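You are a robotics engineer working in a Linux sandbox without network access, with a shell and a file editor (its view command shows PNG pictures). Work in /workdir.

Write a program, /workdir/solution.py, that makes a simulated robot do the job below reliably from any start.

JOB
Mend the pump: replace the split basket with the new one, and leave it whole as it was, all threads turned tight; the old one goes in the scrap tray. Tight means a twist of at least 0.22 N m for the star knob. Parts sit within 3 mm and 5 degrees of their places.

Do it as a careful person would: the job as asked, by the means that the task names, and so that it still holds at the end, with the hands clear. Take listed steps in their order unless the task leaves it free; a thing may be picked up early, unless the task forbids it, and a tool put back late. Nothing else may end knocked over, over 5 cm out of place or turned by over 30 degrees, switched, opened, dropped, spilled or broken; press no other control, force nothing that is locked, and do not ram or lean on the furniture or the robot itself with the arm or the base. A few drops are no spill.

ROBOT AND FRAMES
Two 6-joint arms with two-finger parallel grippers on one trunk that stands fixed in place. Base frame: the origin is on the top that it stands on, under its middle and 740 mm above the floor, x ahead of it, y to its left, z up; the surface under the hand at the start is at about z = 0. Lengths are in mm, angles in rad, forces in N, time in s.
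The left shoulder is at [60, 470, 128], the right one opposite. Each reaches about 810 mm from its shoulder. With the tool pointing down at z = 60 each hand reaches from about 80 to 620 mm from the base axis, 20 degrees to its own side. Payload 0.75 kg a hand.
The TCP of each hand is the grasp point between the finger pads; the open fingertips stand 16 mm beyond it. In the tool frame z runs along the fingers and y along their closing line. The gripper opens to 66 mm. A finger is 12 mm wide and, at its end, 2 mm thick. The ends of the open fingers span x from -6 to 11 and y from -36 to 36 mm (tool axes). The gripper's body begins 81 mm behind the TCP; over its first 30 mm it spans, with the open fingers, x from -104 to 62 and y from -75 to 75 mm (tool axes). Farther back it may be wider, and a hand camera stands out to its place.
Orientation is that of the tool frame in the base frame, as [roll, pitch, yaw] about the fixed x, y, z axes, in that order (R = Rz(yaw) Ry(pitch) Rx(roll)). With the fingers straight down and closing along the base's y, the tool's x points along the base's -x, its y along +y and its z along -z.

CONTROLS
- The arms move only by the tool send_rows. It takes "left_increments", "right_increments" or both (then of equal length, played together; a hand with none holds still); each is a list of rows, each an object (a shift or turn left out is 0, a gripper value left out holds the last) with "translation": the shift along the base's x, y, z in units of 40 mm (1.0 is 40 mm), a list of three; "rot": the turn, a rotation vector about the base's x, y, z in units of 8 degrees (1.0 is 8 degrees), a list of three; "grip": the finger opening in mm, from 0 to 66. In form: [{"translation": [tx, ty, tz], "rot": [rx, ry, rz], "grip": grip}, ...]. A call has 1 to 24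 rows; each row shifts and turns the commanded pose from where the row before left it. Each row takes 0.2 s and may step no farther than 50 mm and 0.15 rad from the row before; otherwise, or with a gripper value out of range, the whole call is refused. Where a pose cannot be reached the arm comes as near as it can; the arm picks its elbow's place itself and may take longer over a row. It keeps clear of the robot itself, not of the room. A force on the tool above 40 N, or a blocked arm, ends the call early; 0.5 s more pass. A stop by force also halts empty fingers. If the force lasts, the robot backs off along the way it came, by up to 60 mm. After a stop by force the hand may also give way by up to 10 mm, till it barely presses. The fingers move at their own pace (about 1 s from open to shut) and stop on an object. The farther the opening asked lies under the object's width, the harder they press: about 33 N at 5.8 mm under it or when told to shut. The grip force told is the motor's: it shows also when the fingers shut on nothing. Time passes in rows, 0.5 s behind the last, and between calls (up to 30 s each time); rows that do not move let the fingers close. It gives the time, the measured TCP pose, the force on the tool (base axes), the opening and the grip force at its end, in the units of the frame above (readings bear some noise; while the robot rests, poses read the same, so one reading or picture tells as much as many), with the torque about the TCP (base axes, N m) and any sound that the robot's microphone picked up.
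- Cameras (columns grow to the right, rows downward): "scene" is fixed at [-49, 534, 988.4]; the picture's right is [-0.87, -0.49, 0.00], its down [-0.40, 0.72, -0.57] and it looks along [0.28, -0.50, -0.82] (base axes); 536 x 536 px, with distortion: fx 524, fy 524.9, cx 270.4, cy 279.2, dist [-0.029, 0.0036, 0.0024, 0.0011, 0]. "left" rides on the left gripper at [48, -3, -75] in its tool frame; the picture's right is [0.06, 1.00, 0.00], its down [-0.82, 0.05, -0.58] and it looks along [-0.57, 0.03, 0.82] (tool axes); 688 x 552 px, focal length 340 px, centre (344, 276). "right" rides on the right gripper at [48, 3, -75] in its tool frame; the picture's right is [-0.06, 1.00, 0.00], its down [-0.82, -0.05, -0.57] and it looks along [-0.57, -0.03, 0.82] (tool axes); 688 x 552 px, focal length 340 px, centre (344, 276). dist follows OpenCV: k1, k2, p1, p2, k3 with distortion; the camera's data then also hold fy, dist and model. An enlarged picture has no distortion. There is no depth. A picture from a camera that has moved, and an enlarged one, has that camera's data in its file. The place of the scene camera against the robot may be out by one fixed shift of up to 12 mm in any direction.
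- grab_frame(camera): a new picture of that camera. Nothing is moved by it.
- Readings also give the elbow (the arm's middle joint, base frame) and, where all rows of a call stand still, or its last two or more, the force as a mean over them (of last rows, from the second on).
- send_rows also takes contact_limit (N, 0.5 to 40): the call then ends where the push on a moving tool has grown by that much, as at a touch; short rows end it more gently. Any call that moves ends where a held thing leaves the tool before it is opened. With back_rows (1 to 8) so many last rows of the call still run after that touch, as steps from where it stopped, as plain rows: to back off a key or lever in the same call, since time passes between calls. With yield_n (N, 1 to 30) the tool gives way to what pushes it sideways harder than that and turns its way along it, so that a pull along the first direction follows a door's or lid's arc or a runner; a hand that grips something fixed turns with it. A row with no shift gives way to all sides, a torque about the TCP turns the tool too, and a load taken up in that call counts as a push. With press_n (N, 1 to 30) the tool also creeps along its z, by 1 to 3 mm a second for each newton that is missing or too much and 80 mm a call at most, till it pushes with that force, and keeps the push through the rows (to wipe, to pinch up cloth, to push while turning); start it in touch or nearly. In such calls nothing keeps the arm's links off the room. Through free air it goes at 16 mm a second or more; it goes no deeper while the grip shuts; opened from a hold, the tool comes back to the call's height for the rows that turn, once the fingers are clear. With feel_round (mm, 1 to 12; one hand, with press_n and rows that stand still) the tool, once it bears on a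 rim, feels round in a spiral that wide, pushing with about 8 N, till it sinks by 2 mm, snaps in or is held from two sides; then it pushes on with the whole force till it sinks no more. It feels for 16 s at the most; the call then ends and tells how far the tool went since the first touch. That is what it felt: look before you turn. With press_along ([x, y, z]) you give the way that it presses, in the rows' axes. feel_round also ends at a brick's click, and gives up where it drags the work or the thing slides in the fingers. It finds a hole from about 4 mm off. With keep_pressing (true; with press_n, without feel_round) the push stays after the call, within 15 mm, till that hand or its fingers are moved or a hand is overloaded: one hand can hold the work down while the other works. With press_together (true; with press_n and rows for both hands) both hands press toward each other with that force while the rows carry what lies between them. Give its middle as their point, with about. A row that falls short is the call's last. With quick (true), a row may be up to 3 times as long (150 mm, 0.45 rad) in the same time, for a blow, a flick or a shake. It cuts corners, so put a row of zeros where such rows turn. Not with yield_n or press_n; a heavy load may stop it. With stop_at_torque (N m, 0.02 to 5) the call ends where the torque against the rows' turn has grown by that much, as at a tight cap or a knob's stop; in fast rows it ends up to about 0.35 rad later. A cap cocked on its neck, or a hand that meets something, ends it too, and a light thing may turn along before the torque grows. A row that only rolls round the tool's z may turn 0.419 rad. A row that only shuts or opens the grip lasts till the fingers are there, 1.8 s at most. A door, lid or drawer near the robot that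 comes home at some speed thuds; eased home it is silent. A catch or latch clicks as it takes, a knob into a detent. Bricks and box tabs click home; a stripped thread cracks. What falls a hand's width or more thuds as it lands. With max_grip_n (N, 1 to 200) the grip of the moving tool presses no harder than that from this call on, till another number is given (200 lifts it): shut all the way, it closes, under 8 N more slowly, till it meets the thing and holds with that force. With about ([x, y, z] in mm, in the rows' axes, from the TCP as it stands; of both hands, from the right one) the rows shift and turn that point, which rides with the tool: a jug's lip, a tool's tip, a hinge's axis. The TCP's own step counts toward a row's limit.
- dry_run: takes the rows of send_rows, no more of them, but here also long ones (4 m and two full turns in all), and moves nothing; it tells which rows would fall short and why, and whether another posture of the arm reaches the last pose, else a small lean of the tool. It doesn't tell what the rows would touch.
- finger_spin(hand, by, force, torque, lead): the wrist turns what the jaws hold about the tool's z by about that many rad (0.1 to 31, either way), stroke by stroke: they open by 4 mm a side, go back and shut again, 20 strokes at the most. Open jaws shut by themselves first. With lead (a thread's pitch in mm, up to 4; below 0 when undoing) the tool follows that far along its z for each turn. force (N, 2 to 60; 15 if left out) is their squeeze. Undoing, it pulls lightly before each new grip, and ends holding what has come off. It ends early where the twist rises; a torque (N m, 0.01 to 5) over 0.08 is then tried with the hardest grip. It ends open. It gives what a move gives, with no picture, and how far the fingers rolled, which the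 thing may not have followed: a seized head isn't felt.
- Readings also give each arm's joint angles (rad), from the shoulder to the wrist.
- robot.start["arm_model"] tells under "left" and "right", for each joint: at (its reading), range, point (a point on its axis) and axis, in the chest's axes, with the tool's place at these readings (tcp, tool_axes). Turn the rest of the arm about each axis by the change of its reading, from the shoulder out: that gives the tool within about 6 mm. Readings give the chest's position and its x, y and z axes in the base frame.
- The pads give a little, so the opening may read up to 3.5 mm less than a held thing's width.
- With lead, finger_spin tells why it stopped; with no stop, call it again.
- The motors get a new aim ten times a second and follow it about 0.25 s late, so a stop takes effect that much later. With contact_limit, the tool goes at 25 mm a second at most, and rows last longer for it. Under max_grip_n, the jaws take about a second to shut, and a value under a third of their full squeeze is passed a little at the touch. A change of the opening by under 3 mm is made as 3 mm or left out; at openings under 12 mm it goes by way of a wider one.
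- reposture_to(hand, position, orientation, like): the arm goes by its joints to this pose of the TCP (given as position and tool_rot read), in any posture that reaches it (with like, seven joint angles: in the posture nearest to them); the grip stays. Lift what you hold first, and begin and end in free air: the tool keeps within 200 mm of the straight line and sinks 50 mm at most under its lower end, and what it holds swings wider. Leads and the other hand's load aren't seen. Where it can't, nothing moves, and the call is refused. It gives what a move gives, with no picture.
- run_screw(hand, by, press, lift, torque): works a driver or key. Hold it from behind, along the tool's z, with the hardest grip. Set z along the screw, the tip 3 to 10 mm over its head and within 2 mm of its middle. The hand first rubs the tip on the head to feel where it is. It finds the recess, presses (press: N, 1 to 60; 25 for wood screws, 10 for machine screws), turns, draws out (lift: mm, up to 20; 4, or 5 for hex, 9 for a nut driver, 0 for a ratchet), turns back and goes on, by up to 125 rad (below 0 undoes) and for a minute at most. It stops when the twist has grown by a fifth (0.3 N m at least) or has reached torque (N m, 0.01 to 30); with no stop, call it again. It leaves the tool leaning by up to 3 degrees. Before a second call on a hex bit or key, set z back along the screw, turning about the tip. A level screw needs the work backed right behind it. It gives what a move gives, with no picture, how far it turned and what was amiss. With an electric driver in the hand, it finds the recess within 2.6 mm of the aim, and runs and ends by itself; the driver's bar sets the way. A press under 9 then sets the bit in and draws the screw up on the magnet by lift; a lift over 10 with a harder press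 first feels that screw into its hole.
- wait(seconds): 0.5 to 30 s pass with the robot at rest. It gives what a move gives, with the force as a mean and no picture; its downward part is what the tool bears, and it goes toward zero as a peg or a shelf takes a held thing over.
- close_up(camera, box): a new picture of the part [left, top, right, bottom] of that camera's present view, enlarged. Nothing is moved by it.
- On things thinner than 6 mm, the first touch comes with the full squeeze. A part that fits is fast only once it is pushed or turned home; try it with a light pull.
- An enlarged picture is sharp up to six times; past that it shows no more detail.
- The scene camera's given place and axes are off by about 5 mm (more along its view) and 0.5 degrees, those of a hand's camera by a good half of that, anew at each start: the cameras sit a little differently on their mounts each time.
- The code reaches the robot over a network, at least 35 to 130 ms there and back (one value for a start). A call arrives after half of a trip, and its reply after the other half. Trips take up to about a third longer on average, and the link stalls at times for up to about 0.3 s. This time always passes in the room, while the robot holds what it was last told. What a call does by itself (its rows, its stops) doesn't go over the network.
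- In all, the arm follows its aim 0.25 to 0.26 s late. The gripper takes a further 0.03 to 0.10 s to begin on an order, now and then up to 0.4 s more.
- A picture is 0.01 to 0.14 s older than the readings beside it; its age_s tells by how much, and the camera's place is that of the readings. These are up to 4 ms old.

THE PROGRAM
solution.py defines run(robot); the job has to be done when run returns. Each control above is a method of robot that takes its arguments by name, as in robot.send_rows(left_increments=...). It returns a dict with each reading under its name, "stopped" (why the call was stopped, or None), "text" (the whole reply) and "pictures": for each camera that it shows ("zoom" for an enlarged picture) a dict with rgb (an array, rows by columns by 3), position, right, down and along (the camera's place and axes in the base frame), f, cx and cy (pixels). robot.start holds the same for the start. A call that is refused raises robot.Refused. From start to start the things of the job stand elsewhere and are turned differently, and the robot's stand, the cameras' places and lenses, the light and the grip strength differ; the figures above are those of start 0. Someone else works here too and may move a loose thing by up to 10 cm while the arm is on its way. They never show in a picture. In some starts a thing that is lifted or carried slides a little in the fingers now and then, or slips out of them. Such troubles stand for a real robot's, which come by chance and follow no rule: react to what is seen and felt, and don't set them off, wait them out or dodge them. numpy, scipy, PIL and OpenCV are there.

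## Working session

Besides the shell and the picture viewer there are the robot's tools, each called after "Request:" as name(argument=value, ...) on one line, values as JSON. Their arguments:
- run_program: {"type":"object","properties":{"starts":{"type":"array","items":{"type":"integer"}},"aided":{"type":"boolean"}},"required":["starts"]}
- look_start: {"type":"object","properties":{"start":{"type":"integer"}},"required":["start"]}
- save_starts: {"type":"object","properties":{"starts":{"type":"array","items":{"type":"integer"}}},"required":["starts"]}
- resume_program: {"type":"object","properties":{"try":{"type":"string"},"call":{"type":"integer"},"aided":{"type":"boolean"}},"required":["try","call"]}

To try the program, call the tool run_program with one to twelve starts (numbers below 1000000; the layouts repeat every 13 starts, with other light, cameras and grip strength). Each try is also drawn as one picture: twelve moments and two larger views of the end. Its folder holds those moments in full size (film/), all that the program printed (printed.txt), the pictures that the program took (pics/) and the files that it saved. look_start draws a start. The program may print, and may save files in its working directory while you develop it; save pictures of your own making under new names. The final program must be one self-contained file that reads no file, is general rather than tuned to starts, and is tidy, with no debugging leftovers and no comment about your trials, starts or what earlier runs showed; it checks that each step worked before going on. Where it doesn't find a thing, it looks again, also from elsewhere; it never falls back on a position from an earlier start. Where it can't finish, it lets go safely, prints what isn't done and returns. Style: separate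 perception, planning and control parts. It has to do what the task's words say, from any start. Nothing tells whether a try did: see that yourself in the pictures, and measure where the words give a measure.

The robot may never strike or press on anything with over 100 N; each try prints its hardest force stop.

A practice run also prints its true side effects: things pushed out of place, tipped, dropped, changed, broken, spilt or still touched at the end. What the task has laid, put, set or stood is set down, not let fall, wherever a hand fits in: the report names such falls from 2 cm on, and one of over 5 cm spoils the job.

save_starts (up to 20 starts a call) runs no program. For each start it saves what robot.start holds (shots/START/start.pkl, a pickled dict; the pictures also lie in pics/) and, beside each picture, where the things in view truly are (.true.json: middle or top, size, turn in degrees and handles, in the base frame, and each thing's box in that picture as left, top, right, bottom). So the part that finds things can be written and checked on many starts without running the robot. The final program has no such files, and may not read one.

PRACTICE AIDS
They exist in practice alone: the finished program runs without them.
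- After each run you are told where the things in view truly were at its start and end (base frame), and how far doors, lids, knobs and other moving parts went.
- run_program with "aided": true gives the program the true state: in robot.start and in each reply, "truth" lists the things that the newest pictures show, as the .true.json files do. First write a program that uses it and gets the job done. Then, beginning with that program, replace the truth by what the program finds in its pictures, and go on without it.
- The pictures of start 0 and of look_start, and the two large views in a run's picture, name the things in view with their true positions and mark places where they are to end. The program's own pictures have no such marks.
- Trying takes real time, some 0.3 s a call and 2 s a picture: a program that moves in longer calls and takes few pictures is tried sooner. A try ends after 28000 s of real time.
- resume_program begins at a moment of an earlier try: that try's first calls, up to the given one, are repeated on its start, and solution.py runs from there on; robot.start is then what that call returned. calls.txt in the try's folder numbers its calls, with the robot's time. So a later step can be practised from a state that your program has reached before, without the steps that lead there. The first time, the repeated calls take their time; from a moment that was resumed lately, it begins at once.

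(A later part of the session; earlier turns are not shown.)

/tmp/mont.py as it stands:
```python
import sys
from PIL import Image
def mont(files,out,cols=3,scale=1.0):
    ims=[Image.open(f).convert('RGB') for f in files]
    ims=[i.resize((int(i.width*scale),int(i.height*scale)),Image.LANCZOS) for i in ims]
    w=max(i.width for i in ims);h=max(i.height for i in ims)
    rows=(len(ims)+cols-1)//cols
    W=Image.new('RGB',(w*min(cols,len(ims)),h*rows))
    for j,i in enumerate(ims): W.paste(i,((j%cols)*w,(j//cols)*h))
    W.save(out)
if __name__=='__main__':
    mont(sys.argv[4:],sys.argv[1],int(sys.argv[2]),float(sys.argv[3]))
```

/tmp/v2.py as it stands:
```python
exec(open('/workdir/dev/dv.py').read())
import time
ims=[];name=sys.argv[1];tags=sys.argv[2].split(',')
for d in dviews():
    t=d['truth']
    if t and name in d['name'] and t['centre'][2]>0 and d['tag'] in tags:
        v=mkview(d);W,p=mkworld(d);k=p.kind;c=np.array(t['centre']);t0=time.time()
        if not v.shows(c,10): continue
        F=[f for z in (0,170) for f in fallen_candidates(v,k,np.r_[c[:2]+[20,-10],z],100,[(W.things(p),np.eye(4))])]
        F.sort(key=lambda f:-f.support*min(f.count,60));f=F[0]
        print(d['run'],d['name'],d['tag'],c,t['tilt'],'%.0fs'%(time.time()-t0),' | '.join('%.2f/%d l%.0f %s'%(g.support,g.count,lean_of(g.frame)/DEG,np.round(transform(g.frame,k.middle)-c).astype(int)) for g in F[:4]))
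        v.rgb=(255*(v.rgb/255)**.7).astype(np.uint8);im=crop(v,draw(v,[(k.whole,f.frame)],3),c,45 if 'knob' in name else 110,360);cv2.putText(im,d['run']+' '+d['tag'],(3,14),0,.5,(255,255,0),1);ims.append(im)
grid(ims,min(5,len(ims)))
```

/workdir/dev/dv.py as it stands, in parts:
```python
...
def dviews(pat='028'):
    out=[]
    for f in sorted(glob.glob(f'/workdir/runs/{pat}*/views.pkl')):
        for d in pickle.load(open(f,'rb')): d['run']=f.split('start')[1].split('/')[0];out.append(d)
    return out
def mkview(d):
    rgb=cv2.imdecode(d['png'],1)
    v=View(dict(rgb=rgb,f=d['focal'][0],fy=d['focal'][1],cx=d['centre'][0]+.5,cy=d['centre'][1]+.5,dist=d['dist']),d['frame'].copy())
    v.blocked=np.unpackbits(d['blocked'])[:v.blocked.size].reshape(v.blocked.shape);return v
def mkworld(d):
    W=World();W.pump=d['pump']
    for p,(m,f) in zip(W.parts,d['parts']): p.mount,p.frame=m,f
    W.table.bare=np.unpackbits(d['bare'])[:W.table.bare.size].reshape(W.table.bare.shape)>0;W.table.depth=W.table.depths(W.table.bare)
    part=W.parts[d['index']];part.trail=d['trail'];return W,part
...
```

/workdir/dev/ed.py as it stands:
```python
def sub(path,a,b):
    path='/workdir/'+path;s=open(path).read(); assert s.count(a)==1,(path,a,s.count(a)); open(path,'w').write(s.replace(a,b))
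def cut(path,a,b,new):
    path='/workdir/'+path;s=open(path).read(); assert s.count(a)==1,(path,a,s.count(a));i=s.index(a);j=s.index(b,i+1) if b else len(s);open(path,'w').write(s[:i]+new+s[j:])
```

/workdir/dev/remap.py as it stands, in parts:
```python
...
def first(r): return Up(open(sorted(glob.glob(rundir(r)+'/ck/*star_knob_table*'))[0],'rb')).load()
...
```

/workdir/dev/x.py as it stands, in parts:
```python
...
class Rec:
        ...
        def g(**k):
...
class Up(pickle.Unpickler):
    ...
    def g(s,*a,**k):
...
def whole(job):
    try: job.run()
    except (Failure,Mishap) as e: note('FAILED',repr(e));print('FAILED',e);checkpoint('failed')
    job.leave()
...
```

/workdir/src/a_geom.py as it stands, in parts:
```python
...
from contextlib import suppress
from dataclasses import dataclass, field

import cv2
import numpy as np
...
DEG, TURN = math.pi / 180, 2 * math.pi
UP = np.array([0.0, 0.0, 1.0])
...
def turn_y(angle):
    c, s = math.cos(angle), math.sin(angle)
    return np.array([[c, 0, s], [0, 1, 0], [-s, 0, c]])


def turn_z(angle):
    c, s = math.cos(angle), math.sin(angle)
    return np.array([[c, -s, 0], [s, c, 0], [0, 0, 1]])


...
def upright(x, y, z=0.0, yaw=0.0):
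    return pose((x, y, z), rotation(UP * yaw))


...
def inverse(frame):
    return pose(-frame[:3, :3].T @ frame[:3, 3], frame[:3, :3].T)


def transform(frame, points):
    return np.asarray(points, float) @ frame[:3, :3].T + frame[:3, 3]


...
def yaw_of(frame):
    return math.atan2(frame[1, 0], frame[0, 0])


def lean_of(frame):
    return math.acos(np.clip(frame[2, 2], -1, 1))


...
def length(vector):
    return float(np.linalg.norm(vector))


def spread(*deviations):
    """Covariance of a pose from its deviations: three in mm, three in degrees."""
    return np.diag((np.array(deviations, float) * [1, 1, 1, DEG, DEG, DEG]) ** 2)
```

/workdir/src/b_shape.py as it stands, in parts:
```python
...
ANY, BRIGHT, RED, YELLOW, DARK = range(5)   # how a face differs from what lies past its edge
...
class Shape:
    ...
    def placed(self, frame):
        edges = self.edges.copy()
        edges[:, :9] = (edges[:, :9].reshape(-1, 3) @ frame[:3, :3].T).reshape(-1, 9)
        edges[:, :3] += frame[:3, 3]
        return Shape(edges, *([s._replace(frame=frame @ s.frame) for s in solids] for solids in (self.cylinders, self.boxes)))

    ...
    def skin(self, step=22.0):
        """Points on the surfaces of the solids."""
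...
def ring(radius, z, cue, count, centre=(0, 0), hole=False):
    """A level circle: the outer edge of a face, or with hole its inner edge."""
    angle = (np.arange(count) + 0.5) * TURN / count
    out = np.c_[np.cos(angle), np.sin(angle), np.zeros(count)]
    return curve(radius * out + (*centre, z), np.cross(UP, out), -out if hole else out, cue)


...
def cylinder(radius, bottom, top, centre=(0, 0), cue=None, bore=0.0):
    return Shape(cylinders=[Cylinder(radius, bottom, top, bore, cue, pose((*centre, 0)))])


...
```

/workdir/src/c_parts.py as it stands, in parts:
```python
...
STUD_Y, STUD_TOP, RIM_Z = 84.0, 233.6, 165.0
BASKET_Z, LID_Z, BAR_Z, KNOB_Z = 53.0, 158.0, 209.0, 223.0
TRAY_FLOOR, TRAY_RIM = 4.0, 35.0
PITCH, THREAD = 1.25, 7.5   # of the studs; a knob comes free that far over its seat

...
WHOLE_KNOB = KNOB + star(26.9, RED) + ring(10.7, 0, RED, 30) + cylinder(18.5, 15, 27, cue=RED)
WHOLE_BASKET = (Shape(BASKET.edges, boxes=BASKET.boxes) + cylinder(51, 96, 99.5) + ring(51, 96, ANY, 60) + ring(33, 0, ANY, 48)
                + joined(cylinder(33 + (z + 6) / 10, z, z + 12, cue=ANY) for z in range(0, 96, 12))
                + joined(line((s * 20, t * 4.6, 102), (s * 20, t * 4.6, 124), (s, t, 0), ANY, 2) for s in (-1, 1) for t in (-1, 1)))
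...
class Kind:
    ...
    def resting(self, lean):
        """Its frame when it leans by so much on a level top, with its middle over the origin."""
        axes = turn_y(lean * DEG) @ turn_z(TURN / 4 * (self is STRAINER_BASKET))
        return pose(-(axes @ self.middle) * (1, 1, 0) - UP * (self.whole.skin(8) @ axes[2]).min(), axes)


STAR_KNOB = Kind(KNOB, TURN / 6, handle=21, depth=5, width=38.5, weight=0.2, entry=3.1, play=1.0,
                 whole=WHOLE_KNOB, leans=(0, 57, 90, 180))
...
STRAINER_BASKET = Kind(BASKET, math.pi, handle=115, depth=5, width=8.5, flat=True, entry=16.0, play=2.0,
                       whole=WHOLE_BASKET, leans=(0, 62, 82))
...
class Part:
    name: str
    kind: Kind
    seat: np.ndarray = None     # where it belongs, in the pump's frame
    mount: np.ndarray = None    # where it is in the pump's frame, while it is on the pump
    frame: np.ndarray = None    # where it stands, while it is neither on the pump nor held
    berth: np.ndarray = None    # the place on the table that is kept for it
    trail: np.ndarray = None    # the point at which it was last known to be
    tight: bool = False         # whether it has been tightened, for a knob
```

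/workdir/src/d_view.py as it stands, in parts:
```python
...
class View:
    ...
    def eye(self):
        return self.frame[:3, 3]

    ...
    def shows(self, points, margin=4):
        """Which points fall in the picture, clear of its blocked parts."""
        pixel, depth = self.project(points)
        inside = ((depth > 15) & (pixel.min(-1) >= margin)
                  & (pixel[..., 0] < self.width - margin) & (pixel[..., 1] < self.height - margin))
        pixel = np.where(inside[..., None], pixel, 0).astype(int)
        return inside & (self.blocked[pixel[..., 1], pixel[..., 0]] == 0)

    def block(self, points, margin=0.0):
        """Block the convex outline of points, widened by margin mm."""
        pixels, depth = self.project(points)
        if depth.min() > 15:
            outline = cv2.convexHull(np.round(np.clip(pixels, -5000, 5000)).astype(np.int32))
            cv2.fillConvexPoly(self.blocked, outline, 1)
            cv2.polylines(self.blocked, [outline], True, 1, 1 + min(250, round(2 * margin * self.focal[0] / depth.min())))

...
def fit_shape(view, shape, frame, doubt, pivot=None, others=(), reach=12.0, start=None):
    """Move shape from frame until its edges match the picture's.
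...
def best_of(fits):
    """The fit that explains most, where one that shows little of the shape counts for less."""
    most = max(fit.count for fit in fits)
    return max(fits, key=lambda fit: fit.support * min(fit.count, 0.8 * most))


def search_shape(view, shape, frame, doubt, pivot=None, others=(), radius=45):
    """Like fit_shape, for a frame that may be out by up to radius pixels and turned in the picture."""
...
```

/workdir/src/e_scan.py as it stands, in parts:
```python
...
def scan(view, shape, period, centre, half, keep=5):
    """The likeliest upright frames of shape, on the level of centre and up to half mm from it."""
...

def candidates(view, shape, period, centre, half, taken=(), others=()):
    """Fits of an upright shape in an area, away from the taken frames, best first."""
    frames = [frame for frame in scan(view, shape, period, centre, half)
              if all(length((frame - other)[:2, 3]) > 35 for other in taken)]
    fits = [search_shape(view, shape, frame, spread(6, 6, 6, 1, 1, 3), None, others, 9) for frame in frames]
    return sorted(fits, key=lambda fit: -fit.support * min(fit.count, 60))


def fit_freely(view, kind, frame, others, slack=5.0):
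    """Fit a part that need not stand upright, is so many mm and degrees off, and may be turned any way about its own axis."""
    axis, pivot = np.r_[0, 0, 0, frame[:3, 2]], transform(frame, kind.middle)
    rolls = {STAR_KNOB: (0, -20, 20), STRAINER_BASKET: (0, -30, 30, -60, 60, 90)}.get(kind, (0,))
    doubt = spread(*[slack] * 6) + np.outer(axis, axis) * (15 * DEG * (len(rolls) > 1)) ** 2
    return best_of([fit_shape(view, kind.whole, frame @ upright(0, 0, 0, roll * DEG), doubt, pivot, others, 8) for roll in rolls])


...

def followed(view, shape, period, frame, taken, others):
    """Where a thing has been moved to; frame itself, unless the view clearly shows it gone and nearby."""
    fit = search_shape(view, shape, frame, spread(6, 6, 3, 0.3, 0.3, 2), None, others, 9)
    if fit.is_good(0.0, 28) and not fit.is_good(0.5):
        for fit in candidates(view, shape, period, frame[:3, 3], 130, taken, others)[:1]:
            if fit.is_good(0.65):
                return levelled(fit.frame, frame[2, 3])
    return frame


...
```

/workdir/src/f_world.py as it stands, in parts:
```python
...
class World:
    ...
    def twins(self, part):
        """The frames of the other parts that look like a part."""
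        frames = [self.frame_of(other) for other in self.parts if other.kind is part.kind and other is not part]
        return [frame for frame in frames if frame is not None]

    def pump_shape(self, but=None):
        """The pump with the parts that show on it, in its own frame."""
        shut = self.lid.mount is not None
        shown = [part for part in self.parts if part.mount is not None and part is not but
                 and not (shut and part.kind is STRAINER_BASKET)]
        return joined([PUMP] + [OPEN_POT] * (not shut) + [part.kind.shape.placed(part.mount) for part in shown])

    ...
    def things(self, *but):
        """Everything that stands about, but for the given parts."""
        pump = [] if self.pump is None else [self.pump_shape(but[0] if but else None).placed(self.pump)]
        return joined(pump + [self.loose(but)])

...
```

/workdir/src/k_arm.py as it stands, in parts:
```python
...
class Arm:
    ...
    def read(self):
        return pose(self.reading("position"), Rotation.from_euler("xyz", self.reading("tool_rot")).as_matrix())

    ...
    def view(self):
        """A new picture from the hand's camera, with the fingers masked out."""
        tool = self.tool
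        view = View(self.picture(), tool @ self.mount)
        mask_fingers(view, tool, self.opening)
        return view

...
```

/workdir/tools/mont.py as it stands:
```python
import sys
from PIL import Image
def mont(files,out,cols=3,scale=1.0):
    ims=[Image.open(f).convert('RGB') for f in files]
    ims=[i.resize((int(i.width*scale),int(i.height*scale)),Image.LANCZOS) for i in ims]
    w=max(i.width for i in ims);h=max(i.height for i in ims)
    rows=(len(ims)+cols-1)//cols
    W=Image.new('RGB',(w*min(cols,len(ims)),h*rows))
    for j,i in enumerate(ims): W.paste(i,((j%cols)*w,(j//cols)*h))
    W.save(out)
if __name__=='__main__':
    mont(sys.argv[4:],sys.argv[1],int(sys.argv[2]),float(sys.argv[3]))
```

View /tmp/m.png

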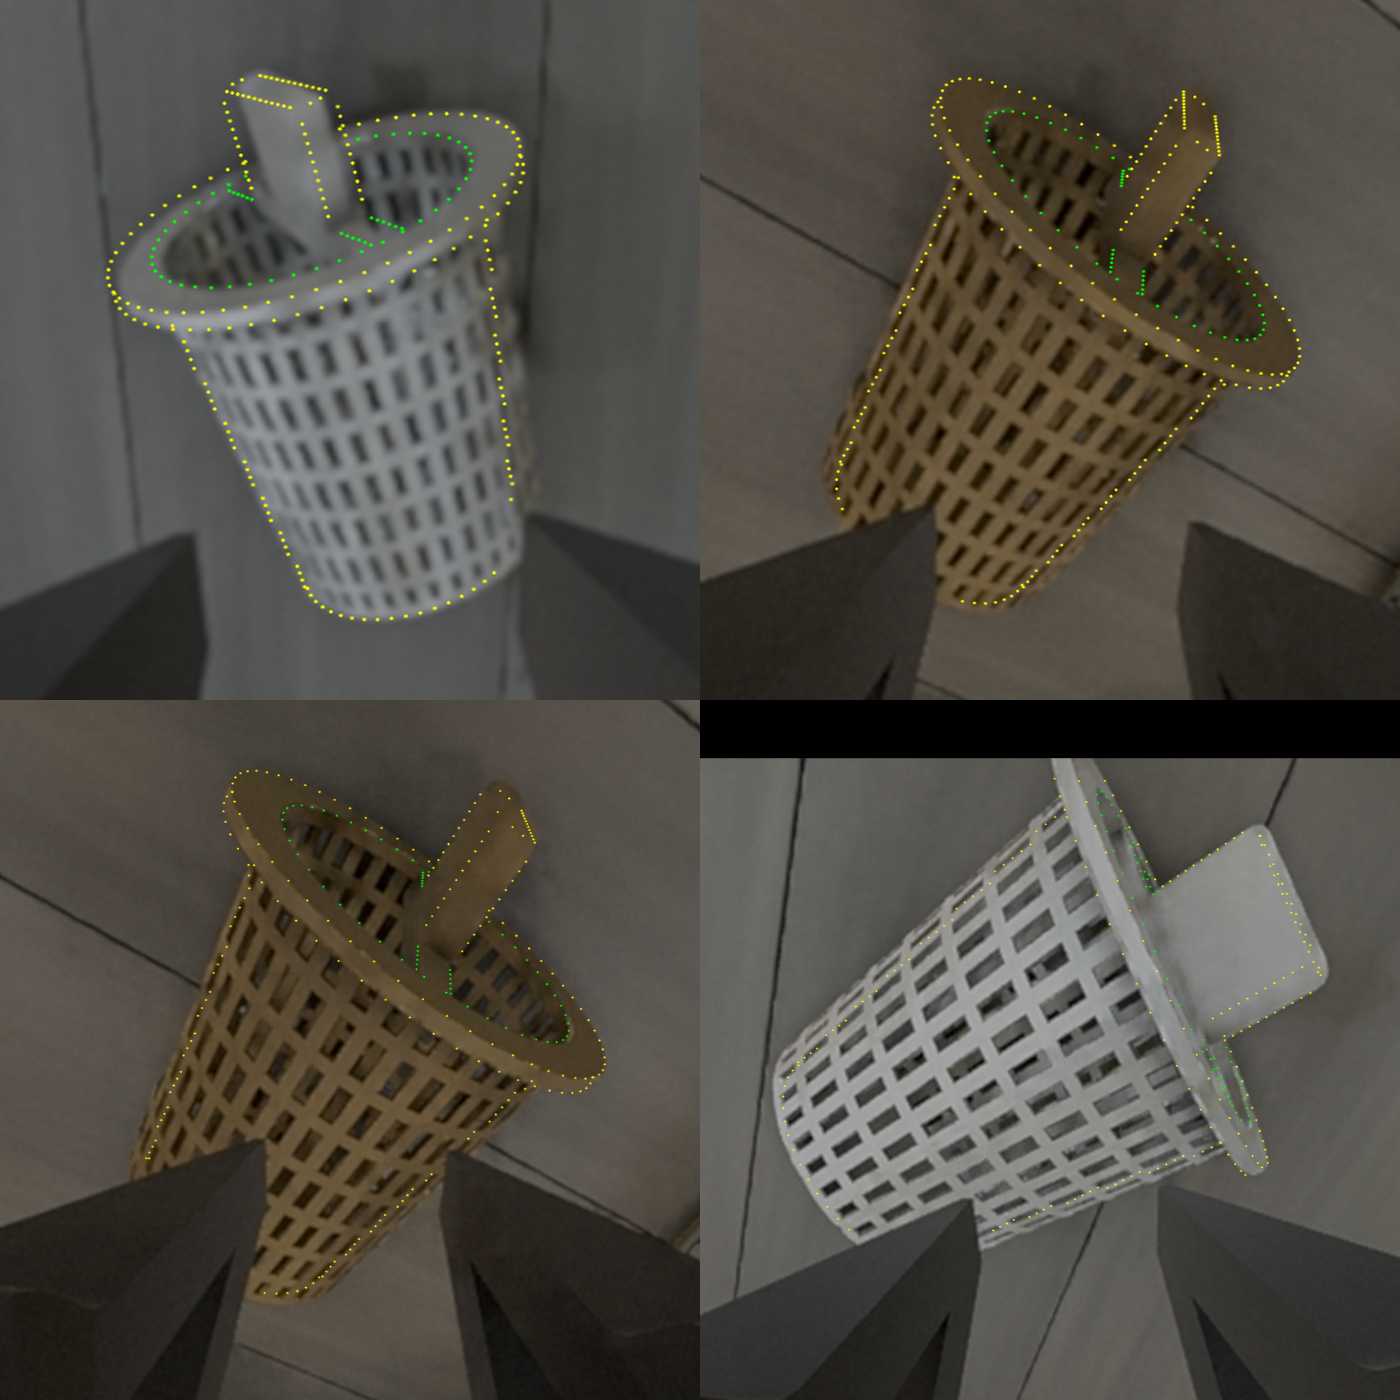

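```bash
cd /workdir; python3 - <<'E'
exec(open('dev/ed.py').read())
sub('src/c_parts.py','ring(33, 0, ANY, 48)','ring(34.5, 0, ANY, 48)')
sub('src/c_parts.py','cylinder(33 + (z + 6) / 10, z, z + 12, cue=ANY)','cylinder(35.2 + z / 10, z, z + 12, cue=ANY)')
E
time python3 /tmp/v2.py knob 200,scene 2>&1 | cut -c1-250
```

```text
69 star knob scene [ 483. -132.   16.] 56 2s 0.87/110 l179 [18  5 -8] | 0.85/126 l90 [ 3 -1  2] | 0.83/159 l52 [5 0 0] | 0.83/155 l91 [12  2  2]
69 star knob 200 [ 483. -132.   16.] 56 3s 0.78/156 l57 [ 8 -4  1] | 0.52/151 l55 [11  4 -1] | 0.50/105 l176 [7 0 3] | 0.50/160 l51 [ 3 -1  3]
69 star knob scene [ 238. -141.  182.] 45 1s 0.87/152 l53 [ 11 -10   7] | 0.87/113 l178 [11 -5  8] | 0.78/152 l57 [ 8 -2  4] | 0.77/140 l3 [ 7 -9  3]
69 star knob 200 [ 238. -141.  182.] 45 2s 0.80/154 l46 [ 6 -4  3] | 0.61/96 l175 [ 8 -8 10] | 0.61/142 l6 [ 8 -8 -2] | 0.54/123 l99 [  7 -11   8]
70 star knob scene [499. 327.  20.] 90 2s 0.95/151 l57 [ 8 12 -4] | 0.93/113 l91 [ 9  4 -3] | 0.91/152 l87 [12 19 -3] | 0.88/148 l55 [ 8 -5  5]
70 star knob 200 [499. 327.  20.] 90 3s 0.74/153 l90 [ 8 -4 -3] | 0.59/128 l63 [ 5  2 -3] | 0.52/145 l8 [ 5  1 -5] | 0.52/149 l4 [ 5  0 -8]
71 star knob scene [ 616. -333.   16.] 56 2s 0.81/128 l55 [ 6 -2 -1] | 0.74/149 l92 [10 -3  3] | 0.70/152 l96 [ 14 -25   1] | 0.64/152 l58 [ 8 -7 -1]
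71 star knob 200 [ 616. -333.   16.] 56 3s 0.91/148 l55 [ 2 -4  0] | 0.54/151 l60 [ 7 -8  0] | 0.51/72 l179 [106  -4 168] | 0.49/113 l177 [ 2 -6  5]
76 star knob scene [274. 155. 186.] 0 1s 0.86/119 l57 [-12   4   0] | 0.81/125 l4 [-4 -2 -3] | 0.76/63 l179 [-10   9  -6] | 0.64/120 l89 [-12   6   1]
76 star knob 200 [274. 155. 186.] 0 2s 0.81/142 l6 [-1 -3  3] | 0.60/112 l178 [ 0 -4 13] | 0.59/147 l52 [ 0 -8  5] | 0.59/152 l3 [ 1 -3 -1]
76 star knob scene [325. 190.  17.] 61 2s 0.91/120 l57 [-62 -30 169] | 0.90/89 l62 [-2 -5 -1] | 0.85/87 l91 [-52 -39 171] | 0.80/59 l179 [-2 -2 -6]
76 star knob 200 [325. 190.  17.] 61 3s 0.84/130 l59 [ 0 -4  1] | 0.72/110 l53 [ 3  1 -1] | 0.71/72 l176 [ 2 -2  0] | 0.69/78 l176 [ 2 -3 -1]
real	0m25.905s
user	0m25.890s
sys	0m0.221s
```

View /tmp/m.png

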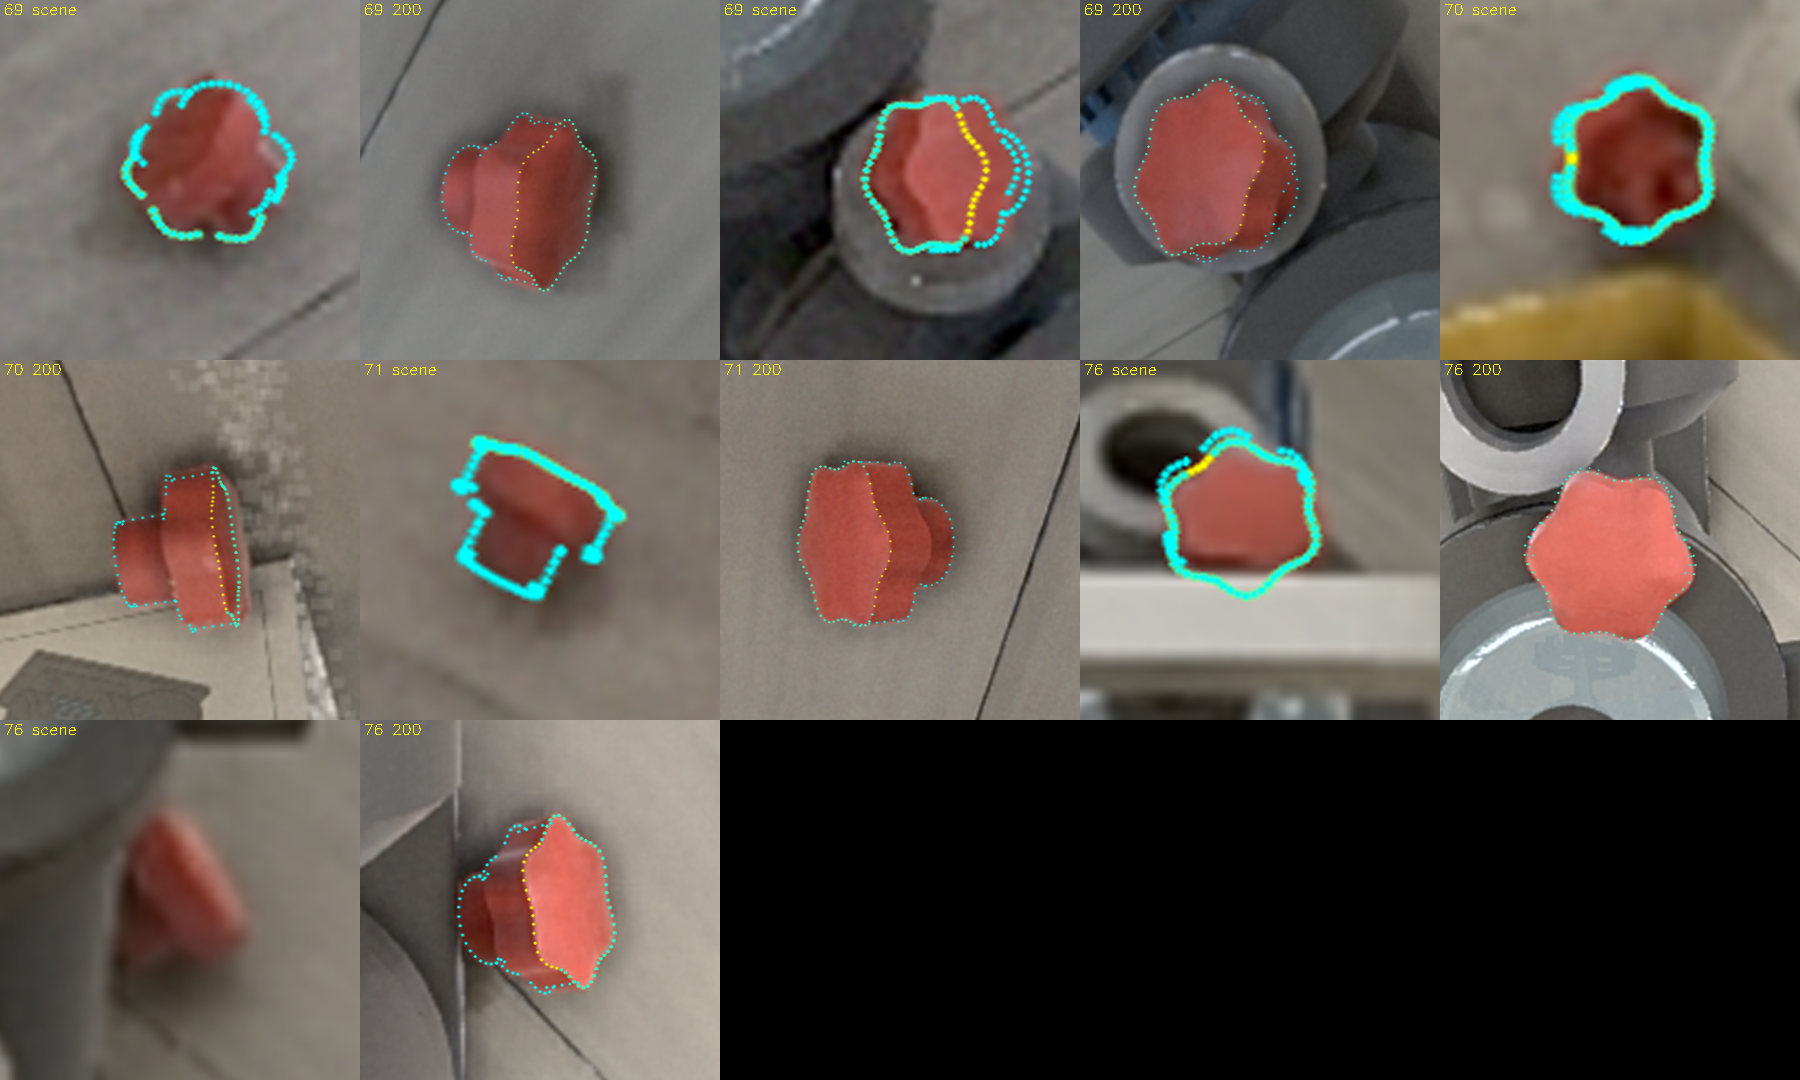

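```bash
cd /workdir; python3 /tmp/v2.py lid 200,scene 2>&1 | cut -c1-250; cp /tmp/m.png /tmp/m1.png; python3 /tmp/v2.py bar 200 2>&1 | cut -c1-250;  python3 tools/mont.py /tmp/m2.png 1 0.8 /tmp/m1.png /tmp/m.png
```

```text
70 strainer lid scene [238. -18. 210.] 42 1s 0.83/138 l41 [ -2 -20  16] | 0.78/136 l44 [  9 -97  20] | 0.64/138 l25 [ 1 -7  2] | 0.61/144 l4 [ 41   3 -14]
70 strainer lid 200 [238. -18. 210.] 42 4s 0.43/141 l23 [28 -8  0] | 0.41/135 l8 [ 40  21 -18] | 0.41/133 l40 [ 0 -5 17] | 0.40/141 l18 [16  0  6]
71 strainer lid scene [274. -26. 189.] 5 1s 0.85/145 l4 [1 2 5] | 0.69/144 l16 [-8 20 23] | 0.68/147 l16 [-4 11 22] | 0.66/140 l17 [-17  13  24]
71 strainer lid 200 [274. -26. 189.] 5 4s 0.96/134 l5 [4 0 0] | 0.95/134 l5 [4 0 0] | 0.44/131 l42 [ 8 -4 37] | 0.41/114 l41 [ 29 -10  41]
76 strainer lid scene [-171.   65.   31.] 141 1s 0.87/141 l52 [  53 -109   28] | 0.64/139 l17 [ 69   9 180] | 0.61/140 l44 [109 -12 198] | 0.60/144 l15 [ 34  28 180]
69 clamp bar 200 [228. -48. 228.] 11 2s 0.48/96 l1 [-77  43 -52] | 0.45/100 l23 [ -3   3 -23] | 0.42/79 l0 [ 94 -25 -51] | 0.41/85 l2 [108 -25 -52]
70 clamp bar 200 [ 188. -112.  187.] 90 2s 0.71/41 l11 [ -59   19 -160] | 0.63/46 l11 [ -69   16 -157] | 0.38/114 l12 [57 69 11] | 0.35/105 l14 [28 33 10]
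71 clamp bar 200 [184. 150.   7.] 0 1s 1.00/114 l0 [3 0 0] | 0.72/114 l2 [-7 -2  2] | 0.72/109 l12 [ 3  5 21] | 0.71/114 l0 [14  2  0]
76 clamp bar 200 [283. 268.   7.] 180 2s 0.96/106 l1 [ 0 -3  3] | 0.93/106 l7 [-1 -2 12] | 0.90/93 l9 [-11   4  14] | 0.83/96 l1 [-8  1  3]
```

View /tmp/m2.png

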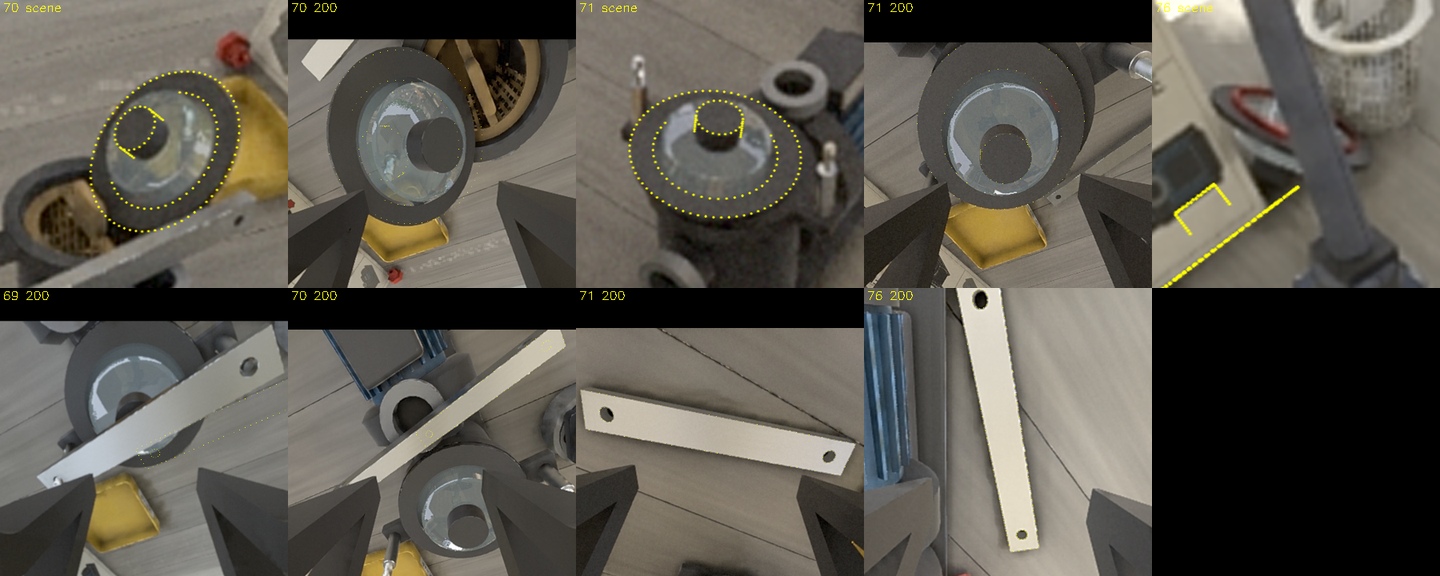

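```bash
cd /workdir; cp -r src bak/src_028; python3 - <<'E'
exec(open('dev/ed.py').read())
sub('src/a_geom.py','from dataclasses import dataclass, field\n','from dataclasses import dataclass, field\nfrom functools import lru_cache\n')
# ---- parts
sub('src/c_parts.py','axes = turn_y(lean * DEG) @ turn_z(TURN / 4 * (self is STRAINER_BASKET))','axes = turn_y(lean * DEG)')
sub('src/c_parts.py','''    tight: bool = False         # whether it has been tightened, for a knob
''','''    tight: bool = False         # whether it has been tightened, for a knob

    @property
    def fallen(self):
        """Whether it lies somewhere, rather than stands on the table or in the tray."""
        return self.frame is not None and (lean_of(self.frame) > DEG or self.frame[2, 3] > TRAY_FLOOR)

    @property
    def width(self):
        """The most that the fingers may read on it; a basket that lies rolls till they have its tab one way or the other."""
        return TAB_LENGTH if self.fallen and self.kind is STRAINER_BASKET else self.kind.width
''')
sub('src/c_parts.py','TRAY_FLOOR, TRAY_RIM = 4.0, 35.0\n','TRAY_FLOOR, TRAY_RIM, TAB_LENGTH = 4.0, 35.0, 40.0\n')
sub('src/c_parts.py',"frame: np.ndarray = None    # where it stands, while it is neither on the pump nor held","frame: np.ndarray = None    # where it stands or lies, while it is neither on the pump nor held")
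# ---- scan
cut('src/e_scan.py','def fit_freely(','def followed(','''def free_doubt(view, kind, frame):
    """How far a fallen part may lie from frame, most of all along the line of sight and about its own axis; and the pivot."""
    middle = transform(frame, kind.middle)
    ray, axis = np.r_[10 * (middle - view.eye) / length(middle - view.eye), 0, 0, 0], np.r_[0, 0, 0, 12 * DEG * frame[:3, 2]]
    return spread(5, 5, 5, 5, 5, 5) + np.outer(ray, ray) + np.outer(axis, axis), middle


def fit_freely(view, kind, frame, others, radius):
    """Fit a part that need not stand upright and may be rolled any way about its axis."""
    rolls = {STAR_KNOB: (0, -20, 20), STRAINER_BASKET: (0, -30, 30, -60, 60, 90)}.get(kind, (0,))
    return best_of([search_shape(view, kind.whole, frame @ upright(0, 0, 0, roll * DEG), *free_doubt(view, kind, frame), others, radius)
                    for roll in rolls])


def fallen_candidates(view, kind, areas, others):
    """Fits of a part that has come to rest in any way in one of the areas (middle and half side), best first."""
    frames = []
    for lean in kind.leans:
        rest = kind.resting(lean)
        shape, period = kind.whole.placed(rest), TURN if lean % 180 else kind.period
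        frames += [frame @ rest for centre, half in areas for frame in scan(view, shape, period, centre, half, 3)]
    return by_merit(fit_shape(view, kind.whole, frame, *free_doubt(view, kind, frame), others) for frame in frames)


''')
sub('src/e_scan.py','''    fits = [search_shape(view, shape, frame, spread(6, 6, 6, 1, 1, 3), None, others, 9) for frame in frames]
    return sorted(fits, key=lambda fit: -fit.support * min(fit.count, 60))
''','''    return by_merit(search_shape(view, shape, frame, spread(6, 6, 6, 1, 1, 3), None, others, 9) for frame in frames)
''')
sub('src/e_scan.py','def candidates(view','''def by_merit(fits):
    return sorted(fits, key=lambda fit: -fit.support * min(fit.count, 60))


def candidates(view''')
# ---- world
sub('src/f_world.py','''    def pump_shape(self, but=None):''','''    def landing_areas(self, part, centre, half):
        """Where a part may have fallen, up to half mm from centre: onto the table, the pot or its own seat."""
        pot = self.pump[:3, 3]
        levels = (RIM_Z + 6, part.seat[2, 3]) if length((centre - pot)[:2]) < half + 110 else ()
        return [(centre * (1, 1, 0), half)] + [(pot + UP * z, 110) for z in levels]

    def note_landing(self, part, frame):
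        """Take in that a part is at frame, on its seat or not; a knob on its stud can only be level."""
        mount = inverse(self.pump) @ frame
        part.frame, part.mount = frame, None
        if length((mount - part.seat)[:2, 3]) < 12 and lean_of(mount) < 18 * DEG:
            part.frame, part.mount = None, upright(*part.seat[:2, 3], mount[2, 3], yaw_of(mount)) if part.kind is STAR_KNOB else mount

    def pump_shape(self, but=None):''')
E
cat > /tmp/v5.py <<'E'
exec(open('/workdir/dev/dv.py').read())
import time
tags=sys.argv[2].split(',')
for d in dviews():
    t=d['truth']
    if t and sys.argv[1] in d['name']+'*' and t['centre'][2]>0 and d['tag'] in tags:
        v=mkview(d);W,p=mkworld(d);k=p.kind;c=np.array(t['centre']);t0=time.time()
        if not v.shows(c,10): print(d['run'],d['name'],d['tag'],'not in view');continue
        for tw in W.twins(p): v.block(transform(tw,k.shape.skin()),3)
        centre,half={'scene':(np.array([200.,0,0]),520),'400':(p.trail,250)}.get(d['tag'],(c+[15,-10,0],50))
        others=[(W.things(p),np.eye(4))]
        F=fallen_candidates(v,k,W.landing_areas(p,centre,half),others)
        if half==50: F=by_merit(fit_freely(v,k,f.frame,others,9) for f in F[:4])
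        print(d['run'],d['name'],d['tag'],c,t['tilt'],'%.0fs'%(time.time()-t0),' | '.join('%.2f/%d l%.0f %s'%(g.support,g.count,lean_of(g.frame)/DEG,','.join(map(str,np.round(transform(g.frame,k.middle)-c).astype(int)))) for g in F[:4]),flush=True)
E
(python3 /tmp/v5.py '*' scene,400 > /tmp/o1.txt 2>&1 &); python3 /tmp/v5.py '*' 200,280 2>&1 | cut -c1-200; sleep 100; cut -c1-200 /tmp/o1.txt
```

```text
69 new basket 280 [ 257. -459.   46.] 82 4s 0.69/283 l79 9,3,0 | 0.57/276 l64 -3,-4,-3 | 0.54/248 l68 53,0,1 | 0.53/234 l6 -3,30,9
69 new basket 200 [ 257. -459.   46.] 82 4s 0.73/285 l82 8,3,-1 | 0.67/282 l79 9,3,0 | 0.59/224 l89 -22,7,-12 | 0.56/276 l65 2,-4,-14
69 star knob 280 [ 483. -132.   16.] 56 1s 0.82/156 l56 7,-3,2 | 0.68/157 l52 2,-1,5 | 0.61/124 l94 0,-3,11 | 0.56/149 l57 10,4,-1
69 star knob 200 [ 483. -132.   16.] 56 1s 0.78/156 l57 8,-4,2 | 0.52/122 l97 1,-2,9 | 0.51/150 l55 11,4,-3 | 0.49/158 l50 3,-1,5
69 star knob 280 [ 238. -141.  182.] 45 4s 0.82/153 l45 6,-4,4 | 0.71/146 l13 8,-7,1 | 0.70/147 l13 8,-7,2 | 0.70/146 l12 8,-7,1
69 star knob 200 [ 238. -141.  182.] 45 4s 0.79/154 l45 6,-4,3 | 0.67/94 l172 7,-8,13 | 0.62/142 l7 9,-7,-3 | 0.62/142 l7 9,-7,-3
69 clamp bar 280 [228. -48. 228.] 11 2s 0.97/101 l13 7,-5,6 | 0.97/100 l15 7,-3,2 | 0.97/100 l14 7,-4,3 | 0.85/103 l5 9,-10,15
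69 clamp bar 200 [228. -48. 228.] 11 2s 0.99/93 l12 7,-3,1 | 0.99/92 l13 7,-3,1 | 0.99/92 l13 7,-3,1 | 0.89/92 l6 9,-7,9
70 star knob 280 [499. 327.  20.] 90 1s 0.82/135 l95 -5,1,18 | 0.69/107 l174 29,-9,-30 | 0.66/109 l175 29,-9,-29 | 0.59/145 l3 7,-1,-11
70 star knob 200 [499. 327.  20.] 90 1s 0.75/154 l90 9,-4,-4 | 0.61/114 l93 12,-2,-15 | 0.61/125 l64 7,1,-5 | 0.55/150 l9 12,-2,-12
70 clamp bar 280 [ 188. -112.  187.] 90 2s 0.76/103 l17 0,0,-22 | 0.70/43 l13 -38,41,-167 | 0.71/42 l6 -37,45,-182 | 0.48/114 l12 114,124,48
70 clamp bar 200 [ 188. -112.  187.] 90 2s 0.45/106 l4 -31,16,-18 | 0.39/114 l5 55,66,22 | 0.39/104 l7 54,71,19 | 0.33/106 l3 46,76,32
70 strainer lid 280 [238. -18. 210.] 42 6s 0.83/144 l42 7,-1,0 | 0.83/144 l42 7,-1,0 | 0.83/143 l42 6,-1,0 | 0.45/127 l18 29,15,-10
70 strainer lid 200 [238. -18. 210.] 42 6s 0.96/137 l42 7,-1,0 | 0.46/141 l17 14,0,9 | 0.43/133 l40 0,-5,17 | 0.42/69 l22 61,43,-165
70 split basket 280 [181. 209.  46.] 82 4s 0.79/286 l81 7,-4,-5 | 0.79/286 l81 7,-4,-5 | 0.59/266 l59 7,-11,-10 | 0.48/224 l1 4,7,-2
70 split basket 200 [181. 209.  46.] 82 4s 0.73/265 l81 6,-4,-4 | 0.72/265 l81 6,-4,-3 | 0.62/273 l81 6,-4,-6 | 0.44/219 l61 23,1,12
71 new basket 280 [ 357. -446.   64.] 0 4s 0.91/211 l1 3,-4,-1 | 0.91/211 l1 3,-4,-1 | 0.91/211 l1 3,-4,-1 | 0.45/283 l76 10,-46,-29
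71 new basket 200 [ 357. -446.   64.] 0 4s 0.87/181 l1 4,-3,-1 | 0.87/181 l1 4,-3,-1 | 0.45/241 l82 13,-2,-15 | 0.39/227 l61 18,-16,-2
71 star knob 280 [ 616. -333.   16.] 56 1s 0.88/155 l55 2,-5,0 | 0.74/144 l42 3,-4,0 | 0.62/149 l57 6,-10,4 | 0.58/149 l9 -2,-9,7
71 star knob 200 [ 616. -333.   16.] 56 1s 0.93/148 l55 2,-4,0 | 0.59/144 l40 2,-2,1 | 0.54/151 l61 7,-8,0 | 0.48/117 l178 2,-7,11
71 clamp bar 280 [184. 150.   7.] 0 1s 1.00/114 l1 1,-2,0 | 1.00/114 l2 2,-2,1 | 0.85/114 l7 4,3,13 | 0.82/114 l7 -5,1,13
71 clamp bar 200 [184. 150.   7.] 0 1s 1.00/114 l0 3,0,0 | 1.00/114 l1 3,0,0 | 0.80/114 l15 9,8,19 | 0.70/114 l0 -8,-3,0
71 strainer lid 280 [274. -26. 189.] 5 6s 0.95/146 l5 5,-1,0 | 0.93/145 l5 5,-1,0 | 0.92/145 l5 5,-1,0 | 0.92/145 l5 5,-1,0
71 strainer lid 200 [274. -26. 189.] 5 6s 0.94/134 l5 4,0,0 | 0.94/134 l5 4,0,0 | 0.46/138 l5 9,7,-1 | 0.45/133 l43 10,3,29
74 new basket 280 [ 340. -349.   46.] 82 4s 0.77/275 l82 -4,-6,-2 | 0.76/274 l82 -4,-6,-2 | 0.50/257 l62 3,10,7 | 0.48/254 l65 13,-34,11
74 new basket 200 [ 340. -349.   46.] 82 4s 0.73/249 l82 -4,-5,-2 | 0.47/250 l83 21,-17,0 | 0.47/248 l61 -20,-29,10 | 0.45/253 l80 38,-16,-12
75 new basket 280 [ 422. -516.   64.] 0 4s 0.87/215 l1 2,10,0 | 0.87/215 l1 2,10,0 | 0.86/215 l1 2,10,0 | 0.45/244 l79 40,0,-2
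75 new basket 200 [ 422. -516.   64.] 0 4s 0.77/195 l2 2,10,0 | 0.74/196 l1 3,10,0 | 0.71/186 l4 4,11,-1 | 0.47/238 l84 32,13,-10
76 star knob 280 [274. 155. 186.] 0 4s 0.87/143 l9 -2,1,11 | 0.86/143 l12 -2,0,10 | 0.86/146 l13 -2,-1,9 | 0.86/146 l13 -2,-1,9
76 star knob 200 [274. 155. 186.] 0 4s 0.80/142 l8 0,-3,3 | 0.68/111 l178 0,-3,15 | 0.66/112 l178 0,-3,15 | 0.66/112 l178 0,-3,15
76 star knob 280 [325. 190.  17.] 61 4s 0.87/131 l60 -1,-4,3 | 0.71/69 l172 2,-2,3 | 0.71/69 l172 2,-2,3 | 0.65/98 l5 2,-2,-10
76 star knob 200 [325. 190.  17.] 61 4s 0.88/129 l60 -1,-4,3 | 0.73/64 l174 2,-2,3 | 0.66/99 l2 0,-1,-7 | 0.65/96 l4 1,-2,-8
76 clamp bar 280 [283. 268.   7.] 180 3s 1.00/100 l2 0,-3,4 | 0.99/100 l1 0,-3,3 | 0.99/100 l3 0,-3,4 | 0.94/93 l3 -4,-1,5
76 clamp bar 200 [283. 268.   7.] 180 3s 0.95/106 l1 0,-3,4 | 0.95/106 l2 0,-3,5 | 0.95/106 l1 0,-3,3 | 0.91/97 l5 -7,1,9
76 strainer lid 280 [-171.   65.   31.] 141 1s 0.84/92 l27 2,5,15 | 0.69/112 l10 -10,-21,1 | 0.62/76 l48 12,2,27 | 0.62/110 l19 -4,-22,3
76 split basket 280 [302. 103. 117.] 0 13s 0.86/214 l2 -1,-4,-3 | 0.86/214 l2 -1,-4,-3 | 0.85/213 l2 -1,-4,-3 | 0.60/89 l81 -39,8,-13
76 split basket 200 [302. 103. 117.] 0 13s 0.87/135 l0 -1,-3,-1 | 0.87/135 l0 -1,-3,-1 | 0.51/140 l59 76,-119,116 | 0.45/100 l81 5,15,100
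69 new basket scene not in view
69 new basket 400 [ 257. -459.   46.] 82 15s 0.54/163 l3 0,16,17 | 0.45/246 l63 6,23,9 | 0.44/281 l62 33,45,9 | 0.43/281 l62 28,42,17
69 star knob scene [ 483. -132.   16.] 56 5s 0.82/104 l178 15,4,-3 | 0.76/154 l87 11,3,3 | 0.75/146 l58 15,0,-2 | 0.70/161 l53 6,1,-1
69 star knob 400 [ 483. -132.   16.] 56 5s 0.59/34 l57 -333,69,222 | 0.93/14 l90 -313,138,171 | 0.37/35 l89 -337,69,225 | 0.30/40 l57 -330,82,221
69 star knob scene [ 238. -141.  182.] 45 5s 0.95/150 l48 4,-7,9 | 0.80/150 l50 10,-10,12 | 0.79/114 l177 10,-6,9 | 0.77/146 l57 -7,-25,52
69 star knob 400 [ 238. -141.  182.] 45 6s 0.76/106 l53 7,-4,6 | 0.72/89 l174 7,-9,15 | 0.69/89 l176 8,-9,15 | 0.57/121 l6 8,-14,8
69 clamp bar scene [228. -48. 228.] 11 4s 1.00/97 l9 15,11,-22 | 0.99/85 l7 26,26,-46 | 0.96/114 l11 1,-10,13 | 0.93/101 l14 27,13,-23
69 clamp bar 400 not in view
70 star knob scene [499. 327.  20.] 90 4s 0.94/156 l57 12,13,-5 | 0.92/107 l90 7,4,-4 | 0.89/111 l91 10,15,-10 | 0.87/149 l87 16,17,-3
70 star knob 400 [499. 327.  20.] 90 6s 0.37/152 l3 -220,-257,162 | 0.31/103 l58 -199,-289,219 | 0.30/157 l90 -244,-324,226 | 0.30/127 l86 -206,-285,220
70 clamp bar scene [ 188. -112.  187.] 90 3s 0.89/114 l7 10,-7,-10 | 0.75/114 l1 28,21,-8 | 0.79/57 l14 138,180,-160 | 0.75/114 l2 -5,-20,28
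70 clamp bar 400 [ 188. -112.  187.] 90 4s 0.74/108 l9 15,2,-14 | 0.78/55 l13 87,79,-156 | 0.70/112 l7 21,6,-18 | 0.77/52 l3 83,87,-176
70 strainer lid scene [238. -18. 210.] 42 6s 0.90/139 l42 7,-3,1 | 0.88/139 l41 0,-16,12 | 0.88/139 l41 4,-9,6 | 0.79/134 l44 24,-82,7
70 strainer lid 400 [238. -18. 210.] 42 11s 0.60/95 l39 7,-3,3 | 0.47/110 l1 -41,-16,-20 | 0.45/95 l40 51,4,21 | 0.44/118 l3 -5,-31,-14
70 split basket scene [181. 209.  46.] 82 10s 0.84/146 l82 6,2,-4 | 0.73/79 l84 52,-138,55 | 0.71/154 l5 7,-244,73 | 0.79/53 l1 28,-181,17
70 split basket 400 not in view
71 new basket scene [ 357. -446.   64.] 0 11s 0.88/279 l1 6,-4,-1 | 0.86/125 l79 -134,385,35 | 0.77/275 l2 6,-3,-1 | 0.71/175 l80 10,-12,-20
71 new basket 400 [ 357. -446.   64.] 0 10s 0.90/217 l1 2,-5,0 | 0.78/219 l2 3,-6,0 | 0.75/222 l1 3,-6,-1 | 0.54/114 l80 -48,207,-17
71 star knob scene [ 616. -333.   16.] 56 5s 0.83/143 l51 6,-3,0 | 0.85/52 l2 -431,289,220 | 0.75/59 l56 -427,284,224 | 0.71/73 l58 -426,286,224
71 star knob 400 [ 616. -333.   16.] 56 7s 0.78/161 l54 -3,-8,4 | 0.64/111 l175 13,-16,-10 | 0.64/155 l92 7,-14,-3 | 0.61/113 l175 10,-15,-7
71 clamp bar scene [184. 150.   7.] 0 4s 1.00/114 l2 1,-1,1 | 0.92/114 l12 -12,6,21 | 0.92/114 l12 -3,10,24 | 0.89/114 l16 5,9,17
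71 clamp bar 400 [184. 150.   7.] 0 4s 0.96/114 l2 2,-3,2 | 0.94/114 l7 3,-2,6 | 0.88/114 l8 3,-1,17 | 0.83/114 l7 -6,-3,14
71 strainer lid scene [274. -26. 189.] 5 6s 0.85/145 l4 2,2,4 | 0.85/144 l5 6,-3,-3 | 0.72/144 l16 -1,12,11 | 0.70/147 l16 2,4,12
71 strainer lid 400 [274. -26. 189.] 5 11s 0.93/107 l6 5,1,0 | 0.93/107 l6 5,1,0 | 0.57/102 l1 88,57,-8 | 0.56/124 l42 266,190,-134
74 new basket scene [ 340. -349.   46.] 82 7s 0.75/277 l79 2,-4,-2 | 0.61/105 l80 -206,358,54 | 0.61/246 l3 -60,73,16 | 0.58/93 l58 -195,325,65
74 new basket 400 [ 340. -349.   46.] 82 9s 0.66/182 l81 -5,-5,-2 | 0.49/231 l1 7,-14,10 | 0.44/265 l77 6,11,3 | 0.43/279 l60 13,-52,18
75 new basket scene [ 422. -516.   64.] 0 11s 0.93/287 l0 4,19,-10 | 0.81/283 l1 3,19,-9 | 0.67/203 l87 17,25,-20 | 0.62/138 l82 -284,363,33
75 new basket 400 [ 422. -516.   64.] 0 9s 0.85/233 l6 6,12,0 | 0.81/215 l2 2,11,1 | 0.75/235 l2 2,11,1 | 0.44/266 l55 40,-13,-9
76 star knob scene [274. 155. 186.] 0 3s 0.87/119 l57 -10,1,3 | 0.83/124 l4 -2,-4,0 | 0.83/82 l90 0,-6,3 | 0.79/138 l4 29,-41,50
76 star knob 400 [274. 155. 186.] 0 6s 0.92/64 l2 1,1,5 | 0.89/64 l2 1,1,5 | 0.64/74 l88 3,-6,4 | 0.63/68 l56 0,-7,6
76 star knob scene [325. 190.  17.] 61 3s 0.92/120 l57 -61,-32,171 | 0.78/68 l56 0,-2,-3 | 0.78/86 l90 -51,-40,172 | 0.77/126 l4 -53,-37,168
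76 star knob 400 [325. 190.  17.] 61 5s 0.89/129 l60 0,-3,2 | 0.77/88 l177 4,-2,5 | 0.75/91 l177 3,-1,6 | 0.74/116 l1 1,5,2
76 clamp bar scene [283. 268.   7.] 180 2s 0.94/110 l12 90,-136,190 | 0.91/114 l13 109,-162,227 | 1.00/54 l1 -4,-3,0 | 0.84/114 l7 107,-151,206
76 clamp bar 400 [283. 268.   7.] 180 4s 1.00/88 l2 -1,-2,6 | 1.00/91 l7 -1,-1,13 | 0.93/85 l8 -7,2,12 | 0.89/93 l10 274,-265,22
76 strainer lid scene [-171.   65.   31.] 141 4s 0.69/150 l41 489,16,181 | 0.62/154 l38 498,6,198 | 0.62/146 l3 501,18,167 | 0.61/144 l39 498,-5,196
76 strainer lid 400 not in view
76 split basket scene [302. 103. 117.] 0 8s 0.99/155 l1 -2,-1,-5 | 0.98/97 l1 -27,29,-51 | 0.74/69 l80 -27,61,-18 | 0.70/166 l1 -2,-2,-3
76 split basket 400 [302. 103. 117.] 0 18s 0.79/205 l1 -1,-3,-3 | 0.68/203 l1 0,-3,-3 | 0.60/89 l79 -13,-9,-60 | 0.47/152 l82 22,-9,-70
```

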